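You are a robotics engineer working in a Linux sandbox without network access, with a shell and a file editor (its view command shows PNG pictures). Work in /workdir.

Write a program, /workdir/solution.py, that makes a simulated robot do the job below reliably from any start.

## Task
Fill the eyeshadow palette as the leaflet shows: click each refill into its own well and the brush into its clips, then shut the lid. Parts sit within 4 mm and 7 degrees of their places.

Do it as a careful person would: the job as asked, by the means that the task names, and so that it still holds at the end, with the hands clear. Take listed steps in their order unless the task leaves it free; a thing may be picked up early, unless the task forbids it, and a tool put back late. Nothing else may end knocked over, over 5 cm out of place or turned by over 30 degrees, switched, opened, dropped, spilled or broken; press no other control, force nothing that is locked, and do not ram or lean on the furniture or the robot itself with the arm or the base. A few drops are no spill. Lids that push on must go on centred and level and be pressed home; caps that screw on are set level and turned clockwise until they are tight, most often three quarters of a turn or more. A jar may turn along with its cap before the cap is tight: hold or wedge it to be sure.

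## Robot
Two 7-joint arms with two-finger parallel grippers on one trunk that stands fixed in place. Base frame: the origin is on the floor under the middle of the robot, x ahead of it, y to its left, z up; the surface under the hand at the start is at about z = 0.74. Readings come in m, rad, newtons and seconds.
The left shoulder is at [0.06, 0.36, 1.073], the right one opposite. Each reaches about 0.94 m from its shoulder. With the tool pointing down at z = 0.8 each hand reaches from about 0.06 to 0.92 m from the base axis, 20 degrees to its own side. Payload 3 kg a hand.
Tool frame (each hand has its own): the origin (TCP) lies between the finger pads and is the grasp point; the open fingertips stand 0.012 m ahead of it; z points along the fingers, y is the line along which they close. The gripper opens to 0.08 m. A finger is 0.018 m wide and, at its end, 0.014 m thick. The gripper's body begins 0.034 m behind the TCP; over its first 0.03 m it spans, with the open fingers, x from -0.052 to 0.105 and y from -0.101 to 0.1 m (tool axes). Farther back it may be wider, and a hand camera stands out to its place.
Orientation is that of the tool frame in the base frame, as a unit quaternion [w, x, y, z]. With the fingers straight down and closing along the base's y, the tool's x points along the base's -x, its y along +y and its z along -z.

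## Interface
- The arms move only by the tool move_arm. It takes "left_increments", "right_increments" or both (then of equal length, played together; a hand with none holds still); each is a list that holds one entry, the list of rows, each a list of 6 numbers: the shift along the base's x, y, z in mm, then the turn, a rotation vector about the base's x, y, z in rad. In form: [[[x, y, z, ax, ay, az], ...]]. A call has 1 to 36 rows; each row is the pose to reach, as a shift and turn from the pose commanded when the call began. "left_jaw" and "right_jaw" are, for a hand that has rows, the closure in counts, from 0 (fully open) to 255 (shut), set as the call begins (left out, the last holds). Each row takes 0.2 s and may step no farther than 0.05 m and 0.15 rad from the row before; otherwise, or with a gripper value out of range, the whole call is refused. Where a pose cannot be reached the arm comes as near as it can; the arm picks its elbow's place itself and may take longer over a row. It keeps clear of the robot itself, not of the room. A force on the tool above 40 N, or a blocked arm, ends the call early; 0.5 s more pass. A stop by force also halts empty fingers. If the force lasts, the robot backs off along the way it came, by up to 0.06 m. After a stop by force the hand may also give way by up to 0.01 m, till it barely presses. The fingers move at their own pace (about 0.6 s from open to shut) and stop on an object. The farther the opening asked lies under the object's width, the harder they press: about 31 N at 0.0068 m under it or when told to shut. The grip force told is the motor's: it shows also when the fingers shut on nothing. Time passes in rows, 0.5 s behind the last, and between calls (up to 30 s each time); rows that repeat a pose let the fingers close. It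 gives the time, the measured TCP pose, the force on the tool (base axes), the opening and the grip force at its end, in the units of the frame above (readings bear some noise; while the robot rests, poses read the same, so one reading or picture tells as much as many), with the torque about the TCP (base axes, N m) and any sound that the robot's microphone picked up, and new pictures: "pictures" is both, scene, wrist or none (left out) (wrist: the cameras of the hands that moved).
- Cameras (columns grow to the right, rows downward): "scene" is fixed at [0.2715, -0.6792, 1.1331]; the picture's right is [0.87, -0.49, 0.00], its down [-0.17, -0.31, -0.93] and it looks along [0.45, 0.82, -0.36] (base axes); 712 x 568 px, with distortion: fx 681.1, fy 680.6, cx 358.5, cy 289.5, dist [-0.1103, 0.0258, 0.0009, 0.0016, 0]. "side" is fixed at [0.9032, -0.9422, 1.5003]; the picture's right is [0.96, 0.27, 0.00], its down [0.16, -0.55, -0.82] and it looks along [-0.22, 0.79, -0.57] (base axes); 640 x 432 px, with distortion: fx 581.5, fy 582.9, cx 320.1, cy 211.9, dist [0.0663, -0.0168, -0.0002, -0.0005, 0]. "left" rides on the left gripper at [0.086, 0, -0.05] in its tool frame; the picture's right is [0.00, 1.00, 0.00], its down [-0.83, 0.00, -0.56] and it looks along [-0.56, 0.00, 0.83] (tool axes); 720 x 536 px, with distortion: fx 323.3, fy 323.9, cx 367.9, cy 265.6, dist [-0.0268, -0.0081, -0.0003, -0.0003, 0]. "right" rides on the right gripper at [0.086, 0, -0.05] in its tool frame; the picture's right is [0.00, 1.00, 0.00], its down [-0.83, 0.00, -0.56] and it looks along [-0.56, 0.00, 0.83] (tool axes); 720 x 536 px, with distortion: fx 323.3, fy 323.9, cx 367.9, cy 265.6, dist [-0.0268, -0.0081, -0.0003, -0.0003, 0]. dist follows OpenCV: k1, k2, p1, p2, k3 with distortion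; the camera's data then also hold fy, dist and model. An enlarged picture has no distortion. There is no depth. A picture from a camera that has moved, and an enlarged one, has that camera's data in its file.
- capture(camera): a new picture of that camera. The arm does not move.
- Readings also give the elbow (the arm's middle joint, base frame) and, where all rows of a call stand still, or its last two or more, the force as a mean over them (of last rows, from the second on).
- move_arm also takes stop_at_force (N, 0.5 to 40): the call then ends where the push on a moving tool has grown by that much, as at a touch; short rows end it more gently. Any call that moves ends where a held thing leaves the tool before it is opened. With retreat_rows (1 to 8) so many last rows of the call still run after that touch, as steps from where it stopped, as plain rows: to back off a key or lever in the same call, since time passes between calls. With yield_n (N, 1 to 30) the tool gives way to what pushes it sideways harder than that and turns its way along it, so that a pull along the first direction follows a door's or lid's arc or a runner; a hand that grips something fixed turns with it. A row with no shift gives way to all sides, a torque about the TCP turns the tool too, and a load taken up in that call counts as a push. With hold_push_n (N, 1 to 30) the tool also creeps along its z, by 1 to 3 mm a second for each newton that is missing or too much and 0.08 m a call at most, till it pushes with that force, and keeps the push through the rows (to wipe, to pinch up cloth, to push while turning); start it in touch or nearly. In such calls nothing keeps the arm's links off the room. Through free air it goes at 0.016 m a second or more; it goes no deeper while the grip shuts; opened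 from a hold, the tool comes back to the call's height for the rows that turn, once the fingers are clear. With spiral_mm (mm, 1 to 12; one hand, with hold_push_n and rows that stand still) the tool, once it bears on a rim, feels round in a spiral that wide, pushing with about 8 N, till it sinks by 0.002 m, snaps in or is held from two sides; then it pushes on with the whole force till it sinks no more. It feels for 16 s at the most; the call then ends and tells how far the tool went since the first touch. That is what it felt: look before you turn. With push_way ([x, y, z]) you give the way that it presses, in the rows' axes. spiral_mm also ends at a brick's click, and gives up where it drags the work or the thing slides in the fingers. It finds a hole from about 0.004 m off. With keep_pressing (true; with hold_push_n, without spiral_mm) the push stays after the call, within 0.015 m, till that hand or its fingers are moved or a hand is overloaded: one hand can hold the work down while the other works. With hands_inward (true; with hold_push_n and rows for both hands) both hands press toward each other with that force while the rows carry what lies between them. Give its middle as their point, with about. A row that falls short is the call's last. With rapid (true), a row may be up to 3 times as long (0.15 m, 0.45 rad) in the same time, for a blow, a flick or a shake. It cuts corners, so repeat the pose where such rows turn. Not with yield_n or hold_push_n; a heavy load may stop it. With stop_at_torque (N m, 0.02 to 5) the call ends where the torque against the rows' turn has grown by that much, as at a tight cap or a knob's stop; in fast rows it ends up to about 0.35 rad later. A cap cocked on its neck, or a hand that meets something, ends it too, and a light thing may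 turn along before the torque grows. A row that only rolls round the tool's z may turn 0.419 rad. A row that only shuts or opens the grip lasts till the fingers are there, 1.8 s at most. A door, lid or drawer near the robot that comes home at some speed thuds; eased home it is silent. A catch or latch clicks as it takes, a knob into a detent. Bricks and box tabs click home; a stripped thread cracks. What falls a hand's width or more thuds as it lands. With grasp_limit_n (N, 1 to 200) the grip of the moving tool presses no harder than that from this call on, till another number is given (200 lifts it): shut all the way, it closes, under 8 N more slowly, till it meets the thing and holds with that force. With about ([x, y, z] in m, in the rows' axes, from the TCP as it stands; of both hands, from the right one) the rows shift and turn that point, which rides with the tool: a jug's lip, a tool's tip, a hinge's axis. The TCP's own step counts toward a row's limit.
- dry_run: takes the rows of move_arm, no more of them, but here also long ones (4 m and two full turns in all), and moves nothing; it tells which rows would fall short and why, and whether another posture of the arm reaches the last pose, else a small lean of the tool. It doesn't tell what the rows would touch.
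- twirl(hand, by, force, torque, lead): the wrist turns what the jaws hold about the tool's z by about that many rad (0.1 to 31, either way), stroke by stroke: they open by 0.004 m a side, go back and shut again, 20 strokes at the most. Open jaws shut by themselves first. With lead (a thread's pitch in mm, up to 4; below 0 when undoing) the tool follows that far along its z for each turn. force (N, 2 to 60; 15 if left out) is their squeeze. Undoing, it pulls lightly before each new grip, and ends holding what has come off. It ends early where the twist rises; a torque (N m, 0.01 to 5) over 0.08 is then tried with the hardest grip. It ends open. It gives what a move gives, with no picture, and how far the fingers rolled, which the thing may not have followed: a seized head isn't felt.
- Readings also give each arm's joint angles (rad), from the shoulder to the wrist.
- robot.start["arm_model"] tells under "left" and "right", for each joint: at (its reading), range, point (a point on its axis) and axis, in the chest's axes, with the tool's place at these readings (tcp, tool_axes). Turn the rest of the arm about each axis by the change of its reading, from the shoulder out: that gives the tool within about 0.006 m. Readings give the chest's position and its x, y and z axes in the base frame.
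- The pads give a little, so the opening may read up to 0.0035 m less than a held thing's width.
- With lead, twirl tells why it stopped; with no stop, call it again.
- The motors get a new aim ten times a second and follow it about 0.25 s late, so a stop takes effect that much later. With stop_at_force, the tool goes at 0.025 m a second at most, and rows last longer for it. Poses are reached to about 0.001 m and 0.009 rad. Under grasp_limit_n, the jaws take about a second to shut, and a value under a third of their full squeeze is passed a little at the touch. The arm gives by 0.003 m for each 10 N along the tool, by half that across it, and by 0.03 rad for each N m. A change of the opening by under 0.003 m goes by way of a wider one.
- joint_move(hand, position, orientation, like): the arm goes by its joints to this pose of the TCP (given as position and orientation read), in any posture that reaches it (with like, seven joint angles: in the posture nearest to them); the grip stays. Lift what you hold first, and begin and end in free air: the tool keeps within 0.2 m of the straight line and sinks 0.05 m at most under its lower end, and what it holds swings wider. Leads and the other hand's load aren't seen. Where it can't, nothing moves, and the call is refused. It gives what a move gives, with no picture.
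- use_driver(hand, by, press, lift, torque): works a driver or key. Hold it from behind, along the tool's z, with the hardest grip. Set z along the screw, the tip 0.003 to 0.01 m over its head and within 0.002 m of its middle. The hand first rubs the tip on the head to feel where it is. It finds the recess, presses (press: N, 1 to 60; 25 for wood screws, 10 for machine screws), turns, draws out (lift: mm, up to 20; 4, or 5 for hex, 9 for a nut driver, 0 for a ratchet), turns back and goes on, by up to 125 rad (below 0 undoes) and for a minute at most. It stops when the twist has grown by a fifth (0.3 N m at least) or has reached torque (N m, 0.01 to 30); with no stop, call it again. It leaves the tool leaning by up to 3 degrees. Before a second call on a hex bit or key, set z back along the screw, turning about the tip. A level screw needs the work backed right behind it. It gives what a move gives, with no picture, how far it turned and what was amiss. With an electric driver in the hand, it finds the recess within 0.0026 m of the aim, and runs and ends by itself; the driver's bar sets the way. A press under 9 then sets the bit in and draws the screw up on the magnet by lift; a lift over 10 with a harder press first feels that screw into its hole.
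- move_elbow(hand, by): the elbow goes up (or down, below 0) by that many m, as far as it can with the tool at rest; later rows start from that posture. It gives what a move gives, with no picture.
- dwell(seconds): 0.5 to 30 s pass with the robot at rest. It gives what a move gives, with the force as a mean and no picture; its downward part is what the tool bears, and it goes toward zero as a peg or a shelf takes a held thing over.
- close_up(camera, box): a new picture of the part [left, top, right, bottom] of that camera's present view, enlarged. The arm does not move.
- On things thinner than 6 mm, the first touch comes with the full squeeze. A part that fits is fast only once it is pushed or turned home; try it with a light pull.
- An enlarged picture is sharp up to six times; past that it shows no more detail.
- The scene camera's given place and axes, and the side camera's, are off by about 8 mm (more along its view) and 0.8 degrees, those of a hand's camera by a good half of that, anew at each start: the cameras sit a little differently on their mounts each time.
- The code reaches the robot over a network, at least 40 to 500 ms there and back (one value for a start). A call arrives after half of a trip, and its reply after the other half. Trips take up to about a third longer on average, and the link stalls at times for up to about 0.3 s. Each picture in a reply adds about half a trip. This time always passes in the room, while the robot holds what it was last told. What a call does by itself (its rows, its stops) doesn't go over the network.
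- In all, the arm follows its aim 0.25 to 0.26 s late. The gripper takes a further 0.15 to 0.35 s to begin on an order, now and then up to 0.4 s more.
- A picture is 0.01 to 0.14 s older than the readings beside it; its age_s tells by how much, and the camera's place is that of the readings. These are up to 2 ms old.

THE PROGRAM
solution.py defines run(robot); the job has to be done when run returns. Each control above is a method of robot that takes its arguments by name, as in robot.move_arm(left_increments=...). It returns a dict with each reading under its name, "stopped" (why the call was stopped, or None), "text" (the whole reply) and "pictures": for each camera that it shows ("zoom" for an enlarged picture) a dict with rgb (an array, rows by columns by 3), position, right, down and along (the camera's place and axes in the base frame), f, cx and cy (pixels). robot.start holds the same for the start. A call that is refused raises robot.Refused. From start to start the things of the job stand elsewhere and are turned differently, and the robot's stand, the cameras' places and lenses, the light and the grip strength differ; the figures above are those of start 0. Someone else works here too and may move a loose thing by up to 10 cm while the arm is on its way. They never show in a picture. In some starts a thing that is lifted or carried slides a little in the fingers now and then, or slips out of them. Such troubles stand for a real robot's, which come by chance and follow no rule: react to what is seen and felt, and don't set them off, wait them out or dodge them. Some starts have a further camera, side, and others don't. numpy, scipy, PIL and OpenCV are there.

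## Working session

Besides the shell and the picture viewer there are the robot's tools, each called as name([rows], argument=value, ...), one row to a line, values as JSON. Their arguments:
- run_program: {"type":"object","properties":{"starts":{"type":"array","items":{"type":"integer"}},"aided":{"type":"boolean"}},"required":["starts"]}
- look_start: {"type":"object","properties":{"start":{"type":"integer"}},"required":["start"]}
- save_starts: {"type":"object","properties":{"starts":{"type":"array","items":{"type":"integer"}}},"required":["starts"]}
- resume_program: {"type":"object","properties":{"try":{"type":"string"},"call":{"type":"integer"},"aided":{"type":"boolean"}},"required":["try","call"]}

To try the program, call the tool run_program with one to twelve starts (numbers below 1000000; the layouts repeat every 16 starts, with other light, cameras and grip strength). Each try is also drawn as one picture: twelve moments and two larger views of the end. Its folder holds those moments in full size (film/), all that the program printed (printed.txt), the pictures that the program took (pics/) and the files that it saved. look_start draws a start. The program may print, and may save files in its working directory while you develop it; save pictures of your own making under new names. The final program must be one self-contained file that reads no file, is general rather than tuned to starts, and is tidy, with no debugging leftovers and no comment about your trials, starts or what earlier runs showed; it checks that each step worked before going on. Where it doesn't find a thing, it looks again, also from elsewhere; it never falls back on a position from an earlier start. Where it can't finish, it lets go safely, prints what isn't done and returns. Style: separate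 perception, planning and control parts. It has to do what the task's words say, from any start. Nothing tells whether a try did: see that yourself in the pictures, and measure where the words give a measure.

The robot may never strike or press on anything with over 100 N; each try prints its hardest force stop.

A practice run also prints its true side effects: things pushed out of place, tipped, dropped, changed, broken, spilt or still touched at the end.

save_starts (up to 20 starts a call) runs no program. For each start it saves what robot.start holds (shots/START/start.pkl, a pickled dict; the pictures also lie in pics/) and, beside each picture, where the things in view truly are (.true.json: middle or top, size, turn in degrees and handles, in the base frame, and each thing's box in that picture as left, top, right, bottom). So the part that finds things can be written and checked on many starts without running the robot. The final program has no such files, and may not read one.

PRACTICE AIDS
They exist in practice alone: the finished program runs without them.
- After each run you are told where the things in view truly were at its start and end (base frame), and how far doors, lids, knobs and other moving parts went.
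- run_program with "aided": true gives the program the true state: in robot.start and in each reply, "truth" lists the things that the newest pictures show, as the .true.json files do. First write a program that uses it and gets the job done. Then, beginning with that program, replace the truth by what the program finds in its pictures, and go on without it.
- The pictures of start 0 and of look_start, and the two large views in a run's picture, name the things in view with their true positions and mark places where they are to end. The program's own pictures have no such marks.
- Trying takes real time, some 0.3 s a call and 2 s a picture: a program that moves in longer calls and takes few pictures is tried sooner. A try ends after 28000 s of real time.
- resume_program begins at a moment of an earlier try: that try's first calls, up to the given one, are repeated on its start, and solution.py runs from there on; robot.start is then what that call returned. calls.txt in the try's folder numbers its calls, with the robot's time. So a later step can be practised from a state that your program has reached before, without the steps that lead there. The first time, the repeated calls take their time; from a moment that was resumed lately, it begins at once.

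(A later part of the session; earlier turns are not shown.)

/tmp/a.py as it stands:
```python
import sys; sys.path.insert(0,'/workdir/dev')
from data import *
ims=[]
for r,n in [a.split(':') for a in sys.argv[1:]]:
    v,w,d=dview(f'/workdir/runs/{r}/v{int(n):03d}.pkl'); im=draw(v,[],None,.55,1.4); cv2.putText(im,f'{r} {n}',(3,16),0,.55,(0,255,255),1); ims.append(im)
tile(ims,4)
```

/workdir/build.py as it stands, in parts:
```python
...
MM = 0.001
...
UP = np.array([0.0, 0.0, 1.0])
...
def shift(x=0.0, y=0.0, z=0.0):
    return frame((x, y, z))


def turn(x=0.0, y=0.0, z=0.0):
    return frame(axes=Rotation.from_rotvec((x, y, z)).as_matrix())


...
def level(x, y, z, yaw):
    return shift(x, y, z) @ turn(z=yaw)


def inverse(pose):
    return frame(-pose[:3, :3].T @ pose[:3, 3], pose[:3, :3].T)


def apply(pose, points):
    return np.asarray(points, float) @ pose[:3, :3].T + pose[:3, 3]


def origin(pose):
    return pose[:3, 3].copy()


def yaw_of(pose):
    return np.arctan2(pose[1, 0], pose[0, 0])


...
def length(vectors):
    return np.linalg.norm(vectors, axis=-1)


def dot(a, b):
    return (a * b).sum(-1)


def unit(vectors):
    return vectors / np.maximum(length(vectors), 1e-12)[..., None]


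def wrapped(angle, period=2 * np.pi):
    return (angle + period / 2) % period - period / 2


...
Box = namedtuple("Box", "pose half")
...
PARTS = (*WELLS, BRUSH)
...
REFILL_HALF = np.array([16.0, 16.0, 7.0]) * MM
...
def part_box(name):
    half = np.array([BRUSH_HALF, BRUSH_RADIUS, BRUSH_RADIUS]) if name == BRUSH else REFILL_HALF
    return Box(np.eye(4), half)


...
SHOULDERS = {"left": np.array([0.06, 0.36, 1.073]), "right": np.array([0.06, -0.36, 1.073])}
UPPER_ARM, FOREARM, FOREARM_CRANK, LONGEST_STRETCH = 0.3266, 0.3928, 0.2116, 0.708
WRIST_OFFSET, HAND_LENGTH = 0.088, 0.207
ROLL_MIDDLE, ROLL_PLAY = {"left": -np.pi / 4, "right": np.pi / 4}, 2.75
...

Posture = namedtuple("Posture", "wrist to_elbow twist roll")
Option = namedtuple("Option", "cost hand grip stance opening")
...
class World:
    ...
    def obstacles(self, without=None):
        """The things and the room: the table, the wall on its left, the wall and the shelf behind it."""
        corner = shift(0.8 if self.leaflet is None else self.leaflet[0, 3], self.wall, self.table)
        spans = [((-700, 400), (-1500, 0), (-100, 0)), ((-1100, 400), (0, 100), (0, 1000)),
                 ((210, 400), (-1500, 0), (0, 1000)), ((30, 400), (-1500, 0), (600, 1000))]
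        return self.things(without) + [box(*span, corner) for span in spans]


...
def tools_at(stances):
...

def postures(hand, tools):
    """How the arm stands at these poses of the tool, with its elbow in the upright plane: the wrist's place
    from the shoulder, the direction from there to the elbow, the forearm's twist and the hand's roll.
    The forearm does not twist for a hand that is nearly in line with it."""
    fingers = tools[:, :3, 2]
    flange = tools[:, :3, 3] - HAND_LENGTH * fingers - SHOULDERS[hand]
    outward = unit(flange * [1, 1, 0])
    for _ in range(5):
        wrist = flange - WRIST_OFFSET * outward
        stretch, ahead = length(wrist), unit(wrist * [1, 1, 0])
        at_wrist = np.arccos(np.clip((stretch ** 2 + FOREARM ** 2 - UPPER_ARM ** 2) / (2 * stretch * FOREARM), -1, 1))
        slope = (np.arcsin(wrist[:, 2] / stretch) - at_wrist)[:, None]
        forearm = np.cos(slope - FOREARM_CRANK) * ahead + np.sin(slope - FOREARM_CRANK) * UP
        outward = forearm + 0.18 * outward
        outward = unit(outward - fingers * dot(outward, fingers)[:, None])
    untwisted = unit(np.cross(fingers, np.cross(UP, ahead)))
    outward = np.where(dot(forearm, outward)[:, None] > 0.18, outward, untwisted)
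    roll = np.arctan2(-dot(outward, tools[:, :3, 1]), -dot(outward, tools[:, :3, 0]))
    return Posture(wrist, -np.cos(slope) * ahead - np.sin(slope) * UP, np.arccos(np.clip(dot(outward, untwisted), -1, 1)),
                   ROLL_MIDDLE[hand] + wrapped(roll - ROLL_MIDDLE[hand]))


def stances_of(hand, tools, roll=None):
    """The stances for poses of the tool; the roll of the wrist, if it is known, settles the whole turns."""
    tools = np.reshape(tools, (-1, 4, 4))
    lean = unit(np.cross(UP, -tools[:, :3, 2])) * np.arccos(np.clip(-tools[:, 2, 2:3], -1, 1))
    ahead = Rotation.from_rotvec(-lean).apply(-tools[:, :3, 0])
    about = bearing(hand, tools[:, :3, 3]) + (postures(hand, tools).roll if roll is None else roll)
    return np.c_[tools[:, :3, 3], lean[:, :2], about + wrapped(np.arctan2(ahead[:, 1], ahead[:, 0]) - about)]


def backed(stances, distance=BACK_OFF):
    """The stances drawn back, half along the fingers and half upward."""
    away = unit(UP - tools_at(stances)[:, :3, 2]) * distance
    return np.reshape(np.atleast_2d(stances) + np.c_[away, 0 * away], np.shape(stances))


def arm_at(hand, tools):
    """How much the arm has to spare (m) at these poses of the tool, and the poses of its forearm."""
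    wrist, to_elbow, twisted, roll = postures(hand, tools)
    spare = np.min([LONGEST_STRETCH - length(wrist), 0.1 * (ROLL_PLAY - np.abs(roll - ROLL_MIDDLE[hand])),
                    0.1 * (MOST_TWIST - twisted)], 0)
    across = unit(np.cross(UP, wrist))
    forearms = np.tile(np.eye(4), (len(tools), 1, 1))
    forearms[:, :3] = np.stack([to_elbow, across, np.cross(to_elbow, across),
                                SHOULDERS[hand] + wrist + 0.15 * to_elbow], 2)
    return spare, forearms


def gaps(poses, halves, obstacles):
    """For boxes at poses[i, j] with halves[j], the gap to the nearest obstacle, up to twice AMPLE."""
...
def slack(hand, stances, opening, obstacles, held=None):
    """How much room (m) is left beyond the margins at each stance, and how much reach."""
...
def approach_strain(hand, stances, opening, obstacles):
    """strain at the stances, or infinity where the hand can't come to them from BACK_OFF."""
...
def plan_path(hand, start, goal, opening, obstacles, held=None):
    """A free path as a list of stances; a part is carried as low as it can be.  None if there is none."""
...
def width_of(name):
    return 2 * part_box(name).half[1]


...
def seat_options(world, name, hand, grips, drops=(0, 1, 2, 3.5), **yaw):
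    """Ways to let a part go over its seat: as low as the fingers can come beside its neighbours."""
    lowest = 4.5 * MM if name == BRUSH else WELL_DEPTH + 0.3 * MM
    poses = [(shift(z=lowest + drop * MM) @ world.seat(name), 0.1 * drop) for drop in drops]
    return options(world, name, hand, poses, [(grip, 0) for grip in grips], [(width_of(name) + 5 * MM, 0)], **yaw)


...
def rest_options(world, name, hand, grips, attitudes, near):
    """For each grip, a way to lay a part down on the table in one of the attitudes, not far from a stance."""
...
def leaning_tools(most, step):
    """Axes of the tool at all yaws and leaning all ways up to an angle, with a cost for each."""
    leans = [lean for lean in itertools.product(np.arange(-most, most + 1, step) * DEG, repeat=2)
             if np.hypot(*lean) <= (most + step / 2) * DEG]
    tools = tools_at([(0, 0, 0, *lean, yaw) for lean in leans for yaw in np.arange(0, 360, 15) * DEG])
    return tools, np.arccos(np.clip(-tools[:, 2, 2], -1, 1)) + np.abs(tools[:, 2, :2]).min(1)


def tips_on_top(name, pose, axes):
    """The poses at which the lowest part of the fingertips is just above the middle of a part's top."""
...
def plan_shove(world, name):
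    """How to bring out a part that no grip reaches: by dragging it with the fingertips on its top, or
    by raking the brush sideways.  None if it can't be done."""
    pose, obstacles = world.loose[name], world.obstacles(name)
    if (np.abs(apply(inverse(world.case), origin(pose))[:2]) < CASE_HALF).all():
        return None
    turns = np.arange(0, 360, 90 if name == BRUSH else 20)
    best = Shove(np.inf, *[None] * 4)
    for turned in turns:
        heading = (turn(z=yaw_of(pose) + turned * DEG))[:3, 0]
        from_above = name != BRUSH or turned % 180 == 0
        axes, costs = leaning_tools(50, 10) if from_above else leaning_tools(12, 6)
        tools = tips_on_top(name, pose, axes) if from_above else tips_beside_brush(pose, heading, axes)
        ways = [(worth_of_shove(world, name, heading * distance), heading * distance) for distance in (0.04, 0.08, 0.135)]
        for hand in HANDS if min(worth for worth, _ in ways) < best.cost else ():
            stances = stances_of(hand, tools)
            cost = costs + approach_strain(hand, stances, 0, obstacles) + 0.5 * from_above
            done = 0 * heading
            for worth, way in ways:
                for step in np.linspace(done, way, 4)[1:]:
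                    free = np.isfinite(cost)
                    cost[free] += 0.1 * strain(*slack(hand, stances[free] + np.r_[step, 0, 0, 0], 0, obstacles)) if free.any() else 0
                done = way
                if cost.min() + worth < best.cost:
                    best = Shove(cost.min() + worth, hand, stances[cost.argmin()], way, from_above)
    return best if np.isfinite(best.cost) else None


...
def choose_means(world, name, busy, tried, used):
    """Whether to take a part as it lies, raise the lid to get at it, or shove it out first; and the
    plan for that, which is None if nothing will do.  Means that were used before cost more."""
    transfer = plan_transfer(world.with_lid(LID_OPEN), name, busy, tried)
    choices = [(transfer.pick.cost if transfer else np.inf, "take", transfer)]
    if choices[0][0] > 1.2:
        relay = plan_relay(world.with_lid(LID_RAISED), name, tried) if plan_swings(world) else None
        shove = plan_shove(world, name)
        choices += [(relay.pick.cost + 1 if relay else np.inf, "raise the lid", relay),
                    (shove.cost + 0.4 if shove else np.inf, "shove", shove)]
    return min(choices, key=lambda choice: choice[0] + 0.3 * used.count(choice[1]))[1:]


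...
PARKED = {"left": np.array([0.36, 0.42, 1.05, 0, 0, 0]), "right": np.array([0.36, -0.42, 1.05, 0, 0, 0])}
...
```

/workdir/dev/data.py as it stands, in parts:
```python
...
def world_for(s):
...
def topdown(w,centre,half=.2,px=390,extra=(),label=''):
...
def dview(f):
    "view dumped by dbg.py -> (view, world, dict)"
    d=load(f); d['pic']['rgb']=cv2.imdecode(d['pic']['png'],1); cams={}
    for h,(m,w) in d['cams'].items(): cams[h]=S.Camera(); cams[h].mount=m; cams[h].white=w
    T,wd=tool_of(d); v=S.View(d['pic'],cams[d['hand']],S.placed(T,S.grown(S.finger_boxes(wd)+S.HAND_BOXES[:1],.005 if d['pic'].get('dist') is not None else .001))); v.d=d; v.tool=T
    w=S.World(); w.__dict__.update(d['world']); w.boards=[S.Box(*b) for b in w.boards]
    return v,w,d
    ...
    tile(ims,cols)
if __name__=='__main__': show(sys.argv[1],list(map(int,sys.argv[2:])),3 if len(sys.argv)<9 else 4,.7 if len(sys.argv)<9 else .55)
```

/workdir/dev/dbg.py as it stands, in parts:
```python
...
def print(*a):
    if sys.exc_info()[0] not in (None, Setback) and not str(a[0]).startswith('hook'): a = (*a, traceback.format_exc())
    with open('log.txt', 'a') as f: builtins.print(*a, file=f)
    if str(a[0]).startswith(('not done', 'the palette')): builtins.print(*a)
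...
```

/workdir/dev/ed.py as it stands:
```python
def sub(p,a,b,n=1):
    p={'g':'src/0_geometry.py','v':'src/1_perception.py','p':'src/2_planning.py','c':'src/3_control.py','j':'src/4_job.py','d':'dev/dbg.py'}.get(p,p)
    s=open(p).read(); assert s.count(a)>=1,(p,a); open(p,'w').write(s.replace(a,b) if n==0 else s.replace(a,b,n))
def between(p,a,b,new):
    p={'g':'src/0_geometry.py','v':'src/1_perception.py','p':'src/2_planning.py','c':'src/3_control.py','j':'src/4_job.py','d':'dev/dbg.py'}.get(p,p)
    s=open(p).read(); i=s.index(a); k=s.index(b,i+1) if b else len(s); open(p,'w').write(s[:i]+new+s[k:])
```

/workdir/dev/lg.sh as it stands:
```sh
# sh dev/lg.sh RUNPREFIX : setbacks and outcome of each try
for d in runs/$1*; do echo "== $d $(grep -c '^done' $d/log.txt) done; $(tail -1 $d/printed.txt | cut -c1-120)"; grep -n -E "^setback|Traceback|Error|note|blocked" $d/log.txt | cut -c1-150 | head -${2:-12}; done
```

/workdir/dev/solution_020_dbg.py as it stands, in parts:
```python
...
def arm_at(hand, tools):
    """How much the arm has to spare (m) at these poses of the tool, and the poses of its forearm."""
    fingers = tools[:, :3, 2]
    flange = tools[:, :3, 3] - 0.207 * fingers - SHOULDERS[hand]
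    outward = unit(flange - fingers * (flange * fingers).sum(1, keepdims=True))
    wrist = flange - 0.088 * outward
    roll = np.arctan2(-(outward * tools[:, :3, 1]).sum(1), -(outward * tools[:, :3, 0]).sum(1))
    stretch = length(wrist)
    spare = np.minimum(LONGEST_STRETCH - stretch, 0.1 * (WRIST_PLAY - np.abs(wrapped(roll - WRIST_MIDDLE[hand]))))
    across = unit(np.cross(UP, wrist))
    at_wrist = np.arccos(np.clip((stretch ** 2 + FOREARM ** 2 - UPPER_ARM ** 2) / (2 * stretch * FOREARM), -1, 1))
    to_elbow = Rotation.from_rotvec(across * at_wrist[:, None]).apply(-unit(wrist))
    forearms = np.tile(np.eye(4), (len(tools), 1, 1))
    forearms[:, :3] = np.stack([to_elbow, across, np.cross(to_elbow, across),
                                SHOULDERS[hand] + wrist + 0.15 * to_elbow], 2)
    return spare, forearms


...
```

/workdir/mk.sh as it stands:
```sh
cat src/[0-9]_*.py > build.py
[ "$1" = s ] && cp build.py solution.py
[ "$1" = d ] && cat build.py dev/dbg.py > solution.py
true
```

```bash
cd /workdir && sh dev/lg.sh 023 8; for d in runs/023*; do echo $d $(grep -c twist $d/log.txt) $(grep -c UNWIND $d/log.txt) $(grep calib $d/log.txt); done; grep -v twist runs/023_start51/log.txt | tail -40 | cut -c1-200
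```

```text
== runs/023_start49 9 done; the palette is filled and shut
== runs/023_start50 9 done; the palette is filled and shut
== runs/023_start51 5 done; not done: putting in the brown, putting in the orange, putting in the brush, shutting the lid
45:setback: no hand can get at the brown
46:setback: no hand can get at the brown
47:setback: no hand can get at the brown
48:setback: no hand can get at the brown
49:setback: no hand can get at the brown
50:setback: no hand can get at the brown
51:setback: no hand can get at the brown
52:setback: no hand can get at the brown
== runs/023_start53 9 done; the palette is filled and shut
== runs/023_start55 9 done; the palette is filled and shut
57:setback: the brown is no longer where it was
== runs/023_start56 9 done; the palette is filled and shut
== runs/023_start57 9 done; the palette is filled and shut
== runs/023_start58 9 done; the palette is filled and shut
== runs/023_start61 9 done; the palette is filled and shut
37:setback: the left arm was stopped: stopped in row 9 (left hand): the held thing left the tool; the commanded pose is now the measured one
83:setback: the left arm was stopped: stopped in row 21 (left hand): the held thing left the tool; the commanded pose is now the measured one
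== runs/023_start63 9 done; the palette is filled and shut
runs/023_start49 11 0 calib [648.3 -25. 752.4] tilt 0.0 yaw -0 0.64 [array([-2.3, -5. , 5.5]), array([-7.3, -1.1, -0.2])]
runs/023_start50 16 0 calib [565. 132.6 753.4] tilt 0.0 yaw 48 0.74 [array([-1.4, 1.8, -4.5]), array([ 3.5, 0.3, -3.1])]
runs/023_start51 1 0 calib [603.2 155.5 753.1] tilt 0.0 yaw -1 0.76 [array([-3.2, 1.8, 5.5]), array([ 3.8, 6.5, -1.8])]
runs/023_start53 3 0 calib [660.8 -56.5 753.1] tilt 0.0 yaw 8 0.58 [array([-1.6, 4. , -1.8]), array([ 0.3, -0.1, 6.8])]
runs/023_start55 3 0 calib [630.8 95.3 753.4] tilt 0.0 yaw 105 0.68 [array([-1.2, 0.2, 2.8]), array([-5.4, 2.2, -6.9])]
runs/023_start56 2 0 calib [680.1 77.4 753.2] tilt 0.0 yaw -171 0.68 [array([ 0.9, -1.7, -5.7]), array([ 0.2, -4.3, -4.9])]
runs/023_start57 11 0 calib [708.5 15.2 753.6] tilt 0.0 yaw -1 0.63 [array([-4.1, -0.5, -2.4]), array([-0.8, -2.1, 0.5])]
runs/023_start58 9 0 calib [630.1 -8.5 753.3] tilt 0.0 yaw 1 0.59 [array([ 0.3, -4.8, 3.9]), array([-1.2, -1.1, -0.8])]
runs/023_start61 10 0 calib [682.3 -37.7 753.7] tilt 0.0 yaw -96 0.59 [array([-0.3, -5.8, -1.4]), array([-0.4, -1.8, -2.2])]
runs/023_start63 2 0 calib [705.8 83.9 753.1] tilt 0.0 yaw 108 0.69 [array([-5.5, 1.5, 4.5]), array([1.1, 6.1, 8.6])]
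 pick 88 pink right grip[ 0.5  0.  15.8] p-8.0 [ 0.83 -0.16  0.76  0.14 -0.02  1.38] 0.95
  held w 0.0307 [ 825.4 -160.3  745.1] tilt 0.1 yaw -11
  aim 102 grip[ 1.3 -0.1 14.3] p-8.0 miss [-0.9   0.29 19.87] [ 0.4  0.1 -0.3] drop 6.8
  aim 105 grip[ 1.3 -0.2 14.5] p-8.0 miss [-0.45  0.24  0.85] [-0.3 -0.2  0.3] drop 6.3
  before press [1.27 0.19 0.96] 0.9
   call 111 move_arm stopped in row 4 (right hand): F; the commanded  ['heard: snap']
  press True 0.7756 [0.6, -0.4, 0.9]
done: putting in the pink
 pick 112 cream left grip[ 0.   0.  14.8] p-0.0 [ 0.57  0.27  0.76  0.   -0.   -0.36] 0.39
  held w 0.031 [568.5 272.3 746.9] tilt 0.1 yaw -21
  aim 122 grip[-0.2 -0.2 14.9] p-0.4 miss [-0.49  0.71 19.02] [ 0.2  0.3 -0.4] drop 5.3
  aim 125 grip[-0.4  0.1 14.9] p-0.2 miss [ 0.18 -0.75 -0.5 ] [-0.2 -0.1  0.1] drop 5.3
  aim 127 grip[-0.3 -0.2 14.9] p-0.1 miss [-0.17  0.64  0.62] [-0.  -0.2  0.2] drop 5.3
  before press [ 0.12 -0.28  1.4 ] 0.4
   call 133 move_arm stopped in row 6 (left hand): F; the commanded p ['heard: snap']
  press True 0.7757 [0.3, 0.3, 1.0]
done: putting in the cream
 pick 134 teal left grip[ 0.  0. 12.] p-0.0 [ 0.66 -0.06  0.77 -0.    0.    0.04] 0.23
  held w 0.031 [665.6 -56.9 755. ] tilt 0.3 yaw -178
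  aim 142 grip[-0.1 -0.3 10.9] p-0.5 miss [ 0.34  0.83 20.51] [0.3 0.6 0.2] drop 5.3
  aim 145 grip[-0.   0.  10.5] p-0.7 miss [-0.45 -0.16  0.73] [ 0.  -0.2 -0.5] drop 5.3
  before press [1.37 0.15 0.65] 0.2
   call 151 move_arm stopped in row 9 (left hand): F; the commanded p ['heard: snap']
  press True 0.7756 [0.7, 0.7, 0.9]
done: putting in the teal
setback: no hand can get at the brown
setback: no hand can get at the brown
setback: no hand can get at the brown
setback: no hand can get at the brown
setback: no hand can get at the brown
setback: no hand can get at the brown
setback: no hand can get at the brown
setback: no hand can get at the brown
setback: no hand can get at the brown
setback: no hand can get at the brown
setback: no hand can get at the brown
setback: no hand can get at the brown
setback: no hand can get at the brown
setback: no hand can get at the brown
not done: putting in the brown, putting in the orange, putting in the brush, shutting the lid
```

```bash
cd /workdir && for d in runs/020*; do echo $(grep calib $d/log.txt | cut -c1-60); done; grep "examine.*brown" runs/023_start51/log.txt runs/020_start35/log.txt; grep "shove" runs/020_start35/log.txt runs/019_start35/log.txt | cut -c1-260; cat > /tmp/t13.py <<'E'
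import sys; sys.path.insert(0,'/workdir/dev')
from data import *
import importlib.util
sp=importlib.util.spec_from_file_location('old','/tmp/old/build.py'); O=importlib.util.module_from_spec(sp); sp.loader.exec_module(O)
v,w,d=dview(sorted(glob.glob('runs/023_start51/v*.pkl'))[-1]); w.loose.pop('teal'); w.seated.append('teal')
print(w.loose['brown'],w.leaflet,w.table)
print('new',S.plan_shove(w,'brown')); print('old',O.plan_shove(w,'brown'))
axes,costs=S.leaning_tools(50,10); T=S.tips_on_top('brown',w.loose['brown'],axes)
for M in (S,O):
    st=M.stances_of('left',T); room,spare=M.slack('left',st,0,w.obstacles('brown')); print((spare>=0).sum(),((spare>=0)&(room>=0)).sum(),spare.max(), np.isfinite(M.approach_strain('left',st,0,w.obstacles('brown'))).sum())
    for i in np.argsort(-np.minimum(room,spare))[:6]: print(st[i],room[i].round(4),spare[i].round(4),S.postures('left',T[i:i+1])[2:])
cv2.imwrite('/tmp/m.png',topdown(w,[.8,.3],.25,500))
E
OMP_NUM_THREADS=1 python3 /tmp/t13.py
```

```text
calib [648.8 -25.1 753.3] tilt 0.0 yaw -0 0.64 [array([-5.6
calib [565.1 132.2 753.5] tilt 0.0 yaw 48 0.73 [array([-2.2
calib [603.4 155.7 753.3] tilt 0.0 yaw -1 0.76 [array([ 2.2
calib [678.6 31.1 753.4] tilt 0.0 yaw -108 0.64 [array([1.
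calib [661.2 -56.5 753.7] tilt 0.0 yaw 8 0.58 [array([ 0.7,
calib [626.1 80.1 753.3] tilt 0.0 yaw -167 0.7 [array([-1.
calib [630.9 95.1 754. ] tilt 0.0 yaw 105 0.69 [array([-2.
calib [680.1 77.5 753.7] tilt 0.0 yaw -171 0.68 [array([ 2
calib [681.9 -37.9 753.1] tilt 0.0 yaw -96 0.58 [array([-1.
calib [568.1 96. 753.4] tilt 0.0 yaw -116 0.67 [array([
runs/023_start51/log.txt: examine 63 brown 1 [914.  399.8 746.1] tilt 0.3 yaw -3 [0.913, 0.4, 0.747]
runs/020_start35/log.txt: examine 55 brown 1 [913.8 400.7 745.7] tilt 0.3 yaw -3 [0.913, 0.4, 0.747]
runs/020_start35/log.txt: examine 163 brown 1 [788.7 453.3 745.9] tilt 0.3 yaw -3 [0.789, 0.452, 0.747]
runs/020_start35/log.txt: shove 148 brown [913.8 400.7 745.7] tilt 0.3 yaw -3 2.5345392061565217 left [ 0.9   0.4   0.77 -0.7  -0.52  2.36] [-0.12  0.05  0.  ] True
runs/020_start35/log.txt:  shoved to 161 [790.4 452.9 745.7] tilt 0.3 yaw -3
[[ 0.999  0.05  -0.002  0.914]
 [-0.05   0.999  0.004  0.4  ]
 [ 0.002 -0.004  1.     0.746]
 [ 0.     0.     0.     1.   ]] [[ 1.    -0.001  0.     0.821]
 [ 0.001  1.    -0.     0.143]
 [-0.     0.     1.     0.739]
 [ 0.     0.     0.     1.   ]] 0.7391405858004898
new None
old Shove(cost=np.float64(2.536149153436824), hand='left', stance=array([ 0.903,  0.395,  0.77 , -0.698, -0.524,  2.356]), way=array([-0.124,  0.052,  0.   ]), from_above=True)
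368 0 0.02389530004504037 0
[ 0.916  0.394  0.774 -0.349 -0.524 -1.833] -0.0037 0.002 (array([0.646]), array([-2.448]))
[ 0.919  0.411  0.77  -0.524 -0.698  2.356] -0.004 0.0012 (array([1.134]), array([1.326]))
[ 0.921  0.398  0.773 -0.175 -0.524 -1.309] -0.0049 0.0034 (array([0.397]), array([-1.706]))
[ 0.919  0.394  0.773 -0.175 -0.524 -1.571] -0.007 0.005 (array([0.404]), array([-1.97]))
[ 0.918  0.405  0.773 -0.349 -0.698 -1.047] -0.0076 0.0076 (array([1.032]), array([-2.]))
[ 0.918  0.408  0.772 -0.524 -0.698  2.094] -0.0077 0.0023 (array([1.143]), array([1.061]))
392 3 0.03337267868179716 3
[ 0.903  0.395  0.77  -0.698 -0.524  2.356] 0.0081 0.0018 (array([0.914]), array([1.501]))
[ 0.919  0.397  0.774 -0.349 -0.524 -1.571] 0.0007 0.0026 (array([0.628]), array([-2.173]))
[ 0.92   0.401  0.773 -0.349 -0.524 -1.309] 0.0083 0.0004 (array([0.613]), array([-1.902]))
[ 0.912  0.401  0.769 -0.524 -0.524  2.356] -0.0033 0.0005 (array([0.784]), array([1.608]))
[ 0.916  0.394  0.774 -0.349 -0.524 -1.833] -0.0037 0.0052 (array([0.646]), array([-2.448]))
[ 0.919  0.411  0.77  -0.524 -0.698  2.356] -0.004 0.0079 (array([1.134]), array([1.326]))
```

```bash
cd /workdir && python3 - <<'E'
import sys; sys.path.insert(0,'/workdir/dev')
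from ed import *
between('p','def postures(hand, tools):','def stances_of','''def postures(hand, tools):
    """How the arm stands at these poses of the tool, with its elbow in the upright plane: the wrist's place from
    the shoulder, the direction from there to the elbow, the forearm's twist and the hand's roll.  The forearm
    does not twist for a hand that is nearly in line with it.  The stretch is the least of any posture."""
    fingers = tools[:, :3, 2]
    flange = tools[:, :3, 3] - HAND_LENGTH * fingers - SHOULDERS[hand]
    least_stretch = length(flange - WRIST_OFFSET * unit(flange - fingers * dot(flange, fingers)[:, None]))
    outward = unit(flange * [1, 1, 0])
    for _ in range(5):
        wrist = flange - WRIST_OFFSET * outward
        stretch, ahead = length(wrist), unit(wrist * [1, 1, 0])
        at_wrist = np.arccos(np.clip((stretch ** 2 + FOREARM ** 2 - UPPER_ARM ** 2) / (2 * stretch * FOREARM), -1, 1))
        slope = (np.arcsin(wrist[:, 2] / stretch) - at_wrist)[:, None]
        forearm = np.cos(slope - FOREARM_CRANK) * ahead + np.sin(slope - FOREARM_CRANK) * UP
        outward = forearm + 0.18 * outward
        outward = unit(outward - fingers * dot(outward, fingers)[:, None])
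    untwisted = unit(np.cross(fingers, np.cross(UP, ahead)))
    outward = np.where(dot(forearm, outward)[:, None] > 0.18, outward, untwisted)
    roll = np.arctan2(-dot(outward, tools[:, :3, 1]), -dot(outward, tools[:, :3, 0]))
    return Posture(wrist, -np.cos(slope) * ahead - np.sin(slope) * UP, np.arccos(np.clip(dot(outward, untwisted), -1, 1)),
                   ROLL_MIDDLE[hand] + wrapped(roll - ROLL_MIDDLE[hand]), least_stretch)


''')
sub('p','"wrist to_elbow twist roll"','"wrist to_elbow twist roll stretch"')
sub('p','twisted, roll = postures','twisted, roll, stretch = postures')
sub('p','LONGEST_STRETCH - length(wrist)','LONGEST_STRETCH - stretch')
sub('p','''        tools = tips_on_top(name, pose, axes) if from_above else''','''        tools = tips_on_top(name, shift(*6 * MM * heading) @ pose, axes) if from_above else''')
E
sh mk.sh; export OMP_NUM_THREADS=1; python3 /tmp/t13.py | sed -n 8,9p
cat > dev/fuzz.py <<'E'
"fuzz the planner: each part moved by up to 10 cm (or jittered), sees if a way is found"
import sys; sys.path.insert(0,'/workdir/dev')
from data import *
import copy,time
WALL={0:.7,1:.64,2:.73,3:.76,4:.64,5:.58,6:.7,7:.68,8:.68,9:.63,10:.59,11:.65,12:.65,13:.58,14:.67,15:.69}
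def height(w,n,p):
    "resting pose at p's xy/yaw, None if it overlaps something"
    h=S.part_box(n).half
    for z in (w.table+h[2],w.table+.009+h[2]):
        q=S.level(p[0,3],p[1,3],z+.0005,S.yaw_of(p))
        if S.gaps(q[None,None],h[None],w.obstacles(n))[0,0]>0:
            if z>w.table+.012 and not any((abs(S.apply(S.inverse(b.pose),S.origin(q))[:2])<b.half[:2]-.005).all() for b in w.boards if b.half[0]>.05): return None
            return q
def solve(w,n,log):
    used=[]
    for k in range(6):
        means,tr=S.choose_means(w,n,'left',[],used)
        if tr is None: return 'NONE'
        used.append(means); log.append(means[:5])
        w.lid_angles=[S.LID_RAISED if means=='raise the lid' else S.LID_OPEN]
        if means=='shove':
            if S.plan_path(tr.hand,S.PARKED[tr.hand],S.backed(tr.stance),0,w.obstacles()) is None: return 'NOPATH0s'
            w.loose[n]=S.shift(*tr.way)@w.loose[n]; continue
        p=tr.pick
        if S.plan_path(p.hand,S.PARKED[p.hand],S.backed(p.stance),p.opening,w.obstacles()) is None: return 'NOPATH0'
        end=S.rest_options(w,n,p.hand,[p.grip],tr.attitudes,p.stance)[0] if tr.attitudes else S.seat_options(w,n,p.hand,[p.grip],near=p.stance)[0]
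        if S.plan_path(end.hand,S.backed(p.stance),S.backed(end.stance),S.width_of(n),w.obstacles(n),S.Box(p.grip,S.part_box(n).half)) is None: return 'NOPATH'
        if not tr.attitudes: return 'ok'
        w.loose[n]=S.tools_at(end.stance)[0]@p.grip; w.lid_angles=[S.LID_OPEN]
        if n!='brush' and w.loose[n][2,2]<.6:
            a=w.loose[n][:3,:3]; i=np.abs(a[2]).argmax(); u=a[:,i]*np.sign(a[2,i]); w.loose[n][:3,:3]=S.Rotation.align_vectors([S.UP],[u])[0].as_matrix()@a; w.loose[n][2,3]=w.table+S.REFILL_HALF[i]
    return 'LOOP'
def case(seed,mode):
    r=np.random.default_rng(seed); s=16+seed%16; w=world_for(s); w.wall=WALL[s%16]; n=S.PARTS[r.integers(7 if mode=='move' else 6)]
    for m in S.PARTS[:S.PARTS.index(n)]: w.loose.pop(m); w.seated.append(m)
    for _ in range(50):
        a=r.uniform(0,7); d=r.uniform(.03,.1); p=w.loose[n].copy()
        if mode!='move': p[:2,3]+=r.uniform(0,1)*(w.case[:2,3]-p[:2,3])
        q=height(w,n,S.shift(d*np.cos(a),d*np.sin(a))@p@S.turn(z=r.uniform(-.5,.5)))
        if q is not None: break
    else: return None
    if mode=='side': q=S.shift(z=.009)@q@S.turn(z=r.uniform(0,7))@S.turn(y=np.pi/2)
    if mode=='back': q=q@S.turn(y=np.pi)
    w.loose[n]=q; return w,n
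if __name__=='__main__':
    mode=sys.argv[1]; bad=0;tot=0
    for seed in eval(sys.argv[2]):
        c=case(seed,mode)
        if c is None: continue
        w,n=c; p=S.origin(w.loose[n]); log=[]; t=time.time(); res=solve(w,n,log); tot+=1
        if res!='ok': bad+=1; print(seed,'L',seed%16,n,p,res,log,round(time.time()-t),flush=True)
    print(mode,bad,'of',tot)
E
(timeout 550 python3 dev/fuzz.py move 'range(0,160)' > /tmp/f1.txt & timeout 550 python3 dev/fuzz.py move 'range(160,320)' > /tmp/f2.txt; wait); cat /tmp/f1.txt /tmp/f2.txt
```

```text
new Shove(cost=np.float64(2.2785240924619043), hand='left', stance=array([ 0.907,  0.404,  0.769, -0.524, -0.524,  2.356]), way=array([-0.124,  0.052,  0.   ]), from_above=True)
old Shove(cost=np.float64(2.536149153436824), hand='left', stance=array([ 0.903,  0.395,  0.77 , -0.698, -0.524,  2.356]), way=array([-0.124,  0.052,  0.   ]), from_above=True)
19 L 3 brown [0.961 0.41  0.747] NONE [] 1
104 L 8 brown [0.567 0.11  0.747] NONE [] 3
115 L 3 brown [0.951 0.4   0.747] NONE [] 1
move 3 of 160
179 L 3 brush [0.7   0.077 0.746] NOPATH ['raise'] 3
move 1 of 160
```

```bash
cd /workdir && export OMP_NUM_THREADS=1; (timeout 550 python3 dev/fuzz.py side 'range(0,64)' > /tmp/f1.txt & timeout 550 python3 dev/fuzz.py back 'range(64,112)' > /tmp/f2.txt; wait); cat /tmp/f1.txt /tmp/f2.txt; grep -h -A3 "left the tool\|slipped" runs/0{19,20,23}*/log.txt | grep -v twist | grep "examine" | cut -c1-120
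```

```text
7 L 7 orange [0.733 0.271 0.765] LOOP ['shove', 'shove', 'shove', 'shove', 'shove', 'take'] 17
12 L 12 teal [ 0.757 -0.029  0.756] LOOP ['shove', 'shove', 'shove', 'shove', 'shove', 'shove'] 12
13 L 13 orange [0.872 0.204 0.756] LOOP ['shove', 'shove', 'shove', 'shove', 'shove', 'take'] 12
14 L 14 purple [0.66  0.013 0.756] LOOP ['shove', 'shove', 'shove', 'shove', 'shove', 'shove'] 21
15 L 15 orange [0.797 0.256 0.756] LOOP ['shove', 'shove', 'shove', 'shove', 'shove', 'shove'] 5
16 L 0 teal [ 0.729 -0.052  0.756] LOOP ['shove', 'shove', 'shove', 'shove', 'shove', 'shove'] 32
30 L 14 purple [0.758 0.065 0.756] NOPATH ['shove', 'raise'] 7
46 L 14 teal [0.679 0.002 0.756] LOOP ['shove', 'shove', 'shove', 'shove', 'shove', 'shove'] 23
55 L 7 orange [0.693 0.261 0.765] LOOP ['shove', 'shove', 'shove', 'shove', 'shove', 'shove'] 16
61 L 13 cream [ 0.785 -0.058  0.756] LOOP ['shove', 'shove', 'shove', 'shove', 'shove', 'shove'] 8
side 10 of 64
72 L 8 orange [0.794 0.242 0.747] LOOP ['take', 'take', 'shove', 'shove', 'shove', 'shove'] 22
84 L 4 teal [ 0.767 -0.005  0.747] LOOP ['shove', 'shove', 'shove', 'shove', 'shove', 'shove'] 8
88 L 8 teal [ 0.558 -0.083  0.747] LOOP ['take', 'shove', 'shove', 'shove', 'shove', 'shove'] 27
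102 L 6 cream [0.726 0.277 0.756] LOOP ['take', 'shove', 'shove', 'shove', 'shove', 'shove'] 22
104 L 8 brown [0.603 0.194 0.747] LOOP ['take', 'shove', 'shove', 'shove', 'shove', 'shove'] 25
back 5 of 48
 examine 74 purple 1 [712.6 103.8 755.5] tilt 27.1 yaw 67 [0.713, 0.105, 0.756]
 examine 87 purple 1 [671.2 123.2 760.7] tilt 0.2 yaw 174 [0.672, 0.123, 0.761]
 examine 194 teal 1 None [0.675, -0.005, 0.747]
 examine 207 teal 2 [675.1  -5.9 747.2] tilt 179.4 yaw 91 [0.675, -0.005, 0.747]
 examine 67 purple 1 [704.9 331.7 755.1] tilt 0.4 yaw -24 [0.704, 0.333, 0.756]
 examine 93 pink 1 None [0.641, 0.069, 0.753]
 examine 108 pink 2 [639.8  68.5 753.9] tilt 29.3 yaw 76 [0.641, 0.069, 0.753]
 examine 186 brush 1 None [0.576, -0.105, 0.746]
 examine 202 brush 4 [ 576.7 -105.   744.3] tilt 0.2 yaw 107 [0.576, -0.105, 0.746]
 examine 69 purple 1 [625.1  24.6 760.5] tilt 0.2 yaw -25 [0.625, 0.025, 0.761]
 examine 145 teal 1 None [0.499, -0.135, 0.747]
 examine 129 cream 1 [850.3  85.2 747.1] tilt 0.2 yaw -73 [0.851, 0.086, 0.747]
 examine 132 cream 1 [861.7  78.7 747.6] tilt 0.1 yaw -67 [0.861, 0.078, 0.747]
 examine 240 orange 1 None [0.768, 0.117, 0.756]
 examine 253 orange 2 [769.4 117.8 754.9] tilt 0.4 yaw 11 [0.768, 0.117, 0.756]
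```

```bash
cd /workdir && grep -n "STRESS\|examine\|setback" runs/021_start26/log.txt | sed -n 9,40p | cut -c1-150; grep -H "examine" runs/021*/log.txt | grep "0.756\]\|0.765\]" | grep -v "tilt [0-9]\.\|tilt [12][0-9]\." | cut -c6-130 | head -30
```

```text
53:setback: the left arm was stopped: stopped in row 19 (left hand): the arm was blocked; the commanded pose is now the measured one
63: examine 156 brown 1 [554.6 168.4 754.6] tilt 90.2 yaw -58 [0.555, 0.167, 0.756]
65:setback: the brown is no longer where it was
66: examine 178 brown 2 None [0.555, 0.167, 0.756]
67:setback: the brown was not found
68: examine 201 brown 2 None [0.555, 0.167, 0.756]
69:setback: the brown was not found
74: examine 228 brown 2 None [0.555, 0.167, 0.756]
75:setback: the brown was not found
76: examine 248 brown 2 None [0.555, 0.167, 0.756]
77:setback: the brown was not found
78: examine 268 brown 2 None [0.555, 0.167, 0.756]
79:setback: the brown was not found
80: examine 294 brown 2 None [0.555, 0.167, 0.756]
81:setback: the brown was not found
87: examine 319 brown 2 None [0.555, 0.167, 0.756]
88:setback: the brown was not found
89: examine 342 brown 2 None [0.555, 0.167, 0.756]
90:setback: the brown was not found
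91: examine 362 brown 2 None [0.555, 0.167, 0.756]
92:setback: the brown was not found
93: examine 385 brown 2 None [0.555, 0.167, 0.756]
94:setback: the brown was not found
97: examine 412 brown 2 None [0.555, 0.167, 0.756]
98:setback: the brown was not found
99: examine 430 brown 2 [554.7 168.9 754.6] tilt 89.9 yaw -31 [0.555, 0.167, 0.756]
101:setback: the brown is no longer where it was
021_start17/log.txt: examine 128 teal 1 [ 538.6 -118.2  754.4] tilt 90.1 yaw -0 [0.539, -0.118, 0.756]
021_start22/log.txt: examine 222 orange 1 [510.1 240.  756.4] tilt 89.9 yaw -148 [0.51, 0.241, 0.756]
021_start25/log.txt: examine 74 purple 1 [599.2   0.  756.1] tilt 90.0 yaw -25 [0.6, 0.001, 0.756]
021_start26/log.txt: examine 156 brown 1 [554.6 168.4 754.6] tilt 90.2 yaw -58 [0.555, 0.167, 0.756]
021_start26/log.txt: examine 178 brown 2 None [0.555, 0.167, 0.756]
021_start26/log.txt: examine 201 brown 2 None [0.555, 0.167, 0.756]
021_start26/log.txt: examine 228 brown 2 None [0.555, 0.167, 0.756]
021_start26/log.txt: examine 248 brown 2 None [0.555, 0.167, 0.756]
021_start26/log.txt: examine 268 brown 2 None [0.555, 0.167, 0.756]
021_start26/log.txt: examine 294 brown 2 None [0.555, 0.167, 0.756]
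021_start26/log.txt: examine 319 brown 2 None [0.555, 0.167, 0.756]
021_start26/log.txt: examine 342 brown 2 None [0.555, 0.167, 0.756]
021_start26/log.txt: examine 362 brown 2 None [0.555, 0.167, 0.756]
021_start26/log.txt: examine 385 brown 2 None [0.555, 0.167, 0.756]
021_start26/log.txt: examine 412 brown 2 None [0.555, 0.167, 0.756]
021_start26/log.txt: examine 430 brown 2 [554.7 168.9 754.6] tilt 89.9 yaw -31 [0.555, 0.167, 0.756]
021_start28/log.txt: examine 133 cream 1 None [0.48, 0.24, 0.756]
021_start28/log.txt: examine 150 cream 3 None [0.48, 0.24, 0.756]
021_start28/log.txt: examine 172 cream 3 [479.5 239.7 755.7] tilt 90.3 yaw -60 [0.48, 0.24, 0.756]
021_start28/log.txt: examine 192 cream 4 [482.1 238.8 754.9] tilt 89.9 yaw 165 [0.48, 0.24, 0.756]
```

```bash
cd /workdir && ls runs/021_start26/v* | sed 's/.*\/v//;s/.pkl//' | awk '$1>140 && $1<232' | tr '\n' ' '; echo; ls runs/021_start28/v* | sed 's/.*\/v//;s/.pkl//' | awk '$1>128 && $1<195' | tr '\n' ' '; cat dev/refset.py dev/evref2.py
```

```text
143 156 159 161 163 166 168 170 172 174 176 178 180 182 185 187 190 192 194 197 201 205 207 210 212 215 218 221 224 228 230 
131 133 135 137 140 142 145 147 150 154 156 159 161 163 166 168 170 172 177 180 182 185 187 190 192 "cache of refill views: (file, name, near, truth, kind)"
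import sys,time; sys.path.insert(0,'/workdir/dev')
from data import *
def collect(runs):
    out=[]
    for run in runs:
        for f in sorted(glob.glob(f'/workdir/runs/{run}*/v*.pkl')):
            d=load(f)
            if d['pic'].get('dist') is not None or not d['world']['boards'] or not d['truth']: continue
            d['pic']['rgb']=np.zeros((536,720,3),np.uint8)[:8,:8]; sz=np.array([720,536])
            cam=S.Camera(); cam.mount=d['cams'][d['hand']][0]; v=S.View(d['pic'],cam,[]); T,_=tool_of(d)
            for n in S.WELLS:
                t=d['truth'].get(n)
                if t is None or n in d['world']['seated']: continue
                held=d['held'] and d['held'][0]==n
                if d['held'] and not held: continue
                c=np.array(t['centre']); near=T@d['held'][1] if held else d['world']['loose'].get(n)
                p=c if near is None else S.origin(near)
                if S.length(v.project(p)-sz/2)<.012*v.pixels_per_metre(p) and S.length(p-S.origin(v.pose))<.36 and v.pixels_per_metre(p)>3500:
                    kind='held' if held else 'new' if near is None else 'known'
                    if near is None: near=S.level(c[0]+.005,c[1]-.004,c[2],np.radians(t['yaw']+30))
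                    out.append((f,n,near,t,kind))
    return out
if __name__=='__main__':
    s=collect(sys.argv[1:]); pickle.dump(s,open('/tmp/refset.pkl','wb')); print(len(s),{k:sum(x[4]==k for x in s) for k in('held','new','known')})
import sys,time; sys.path.insert(0,'/workdir/dev')
from data import *
from multiprocessing import Pool
cv2.setNumThreads(1)
def one(it):
    f,name,near,t,kind=it; v,w,d=dview(f); c=np.array(t['centre'])
    p=S.fit_refill(v,name,near,w.low_things(name))
    if p is None: return f[14:-4],name,kind,None,t['tilt']
    return f[14:-4],name,kind,np.r_[(S.origin(p)-c)*1000,np.degrees(S.angle_between(p[:3,2],S.UP))-t['tilt']],t['tilt']
if __name__=='__main__':
    s=load('/tmp/refset.pkl')[::int(sys.argv[1])]
    with Pool(2) as P: r=P.map(one,s,4)
    for x in r:
        if x[3] is None or S.length(x[3][:3])>3.6 or abs(x[3][3])>3.3: print(*x[:3],None if x[3] is None else x[3].round(1),x[4])
    for k in('held','known','new'):
        a=np.array([x[3] for x in r if x[2]==k and x[3] is not None]); print(k,len(a),np.median(a,0),a.std(0))
```

```bash
cd /workdir && python3 /tmp/a.py 021_start26:156 021_start26:159 021_start26:161 021_start26:170 021_start26:172 021_start26:174 021_start26:176 021_start26:178 021_start26:194 021_start26:197 021_start26:201 021_start28:133 021_start28:145 021_start28:147 021_start28:150 021_start28:192
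```

```text
(no output)
```

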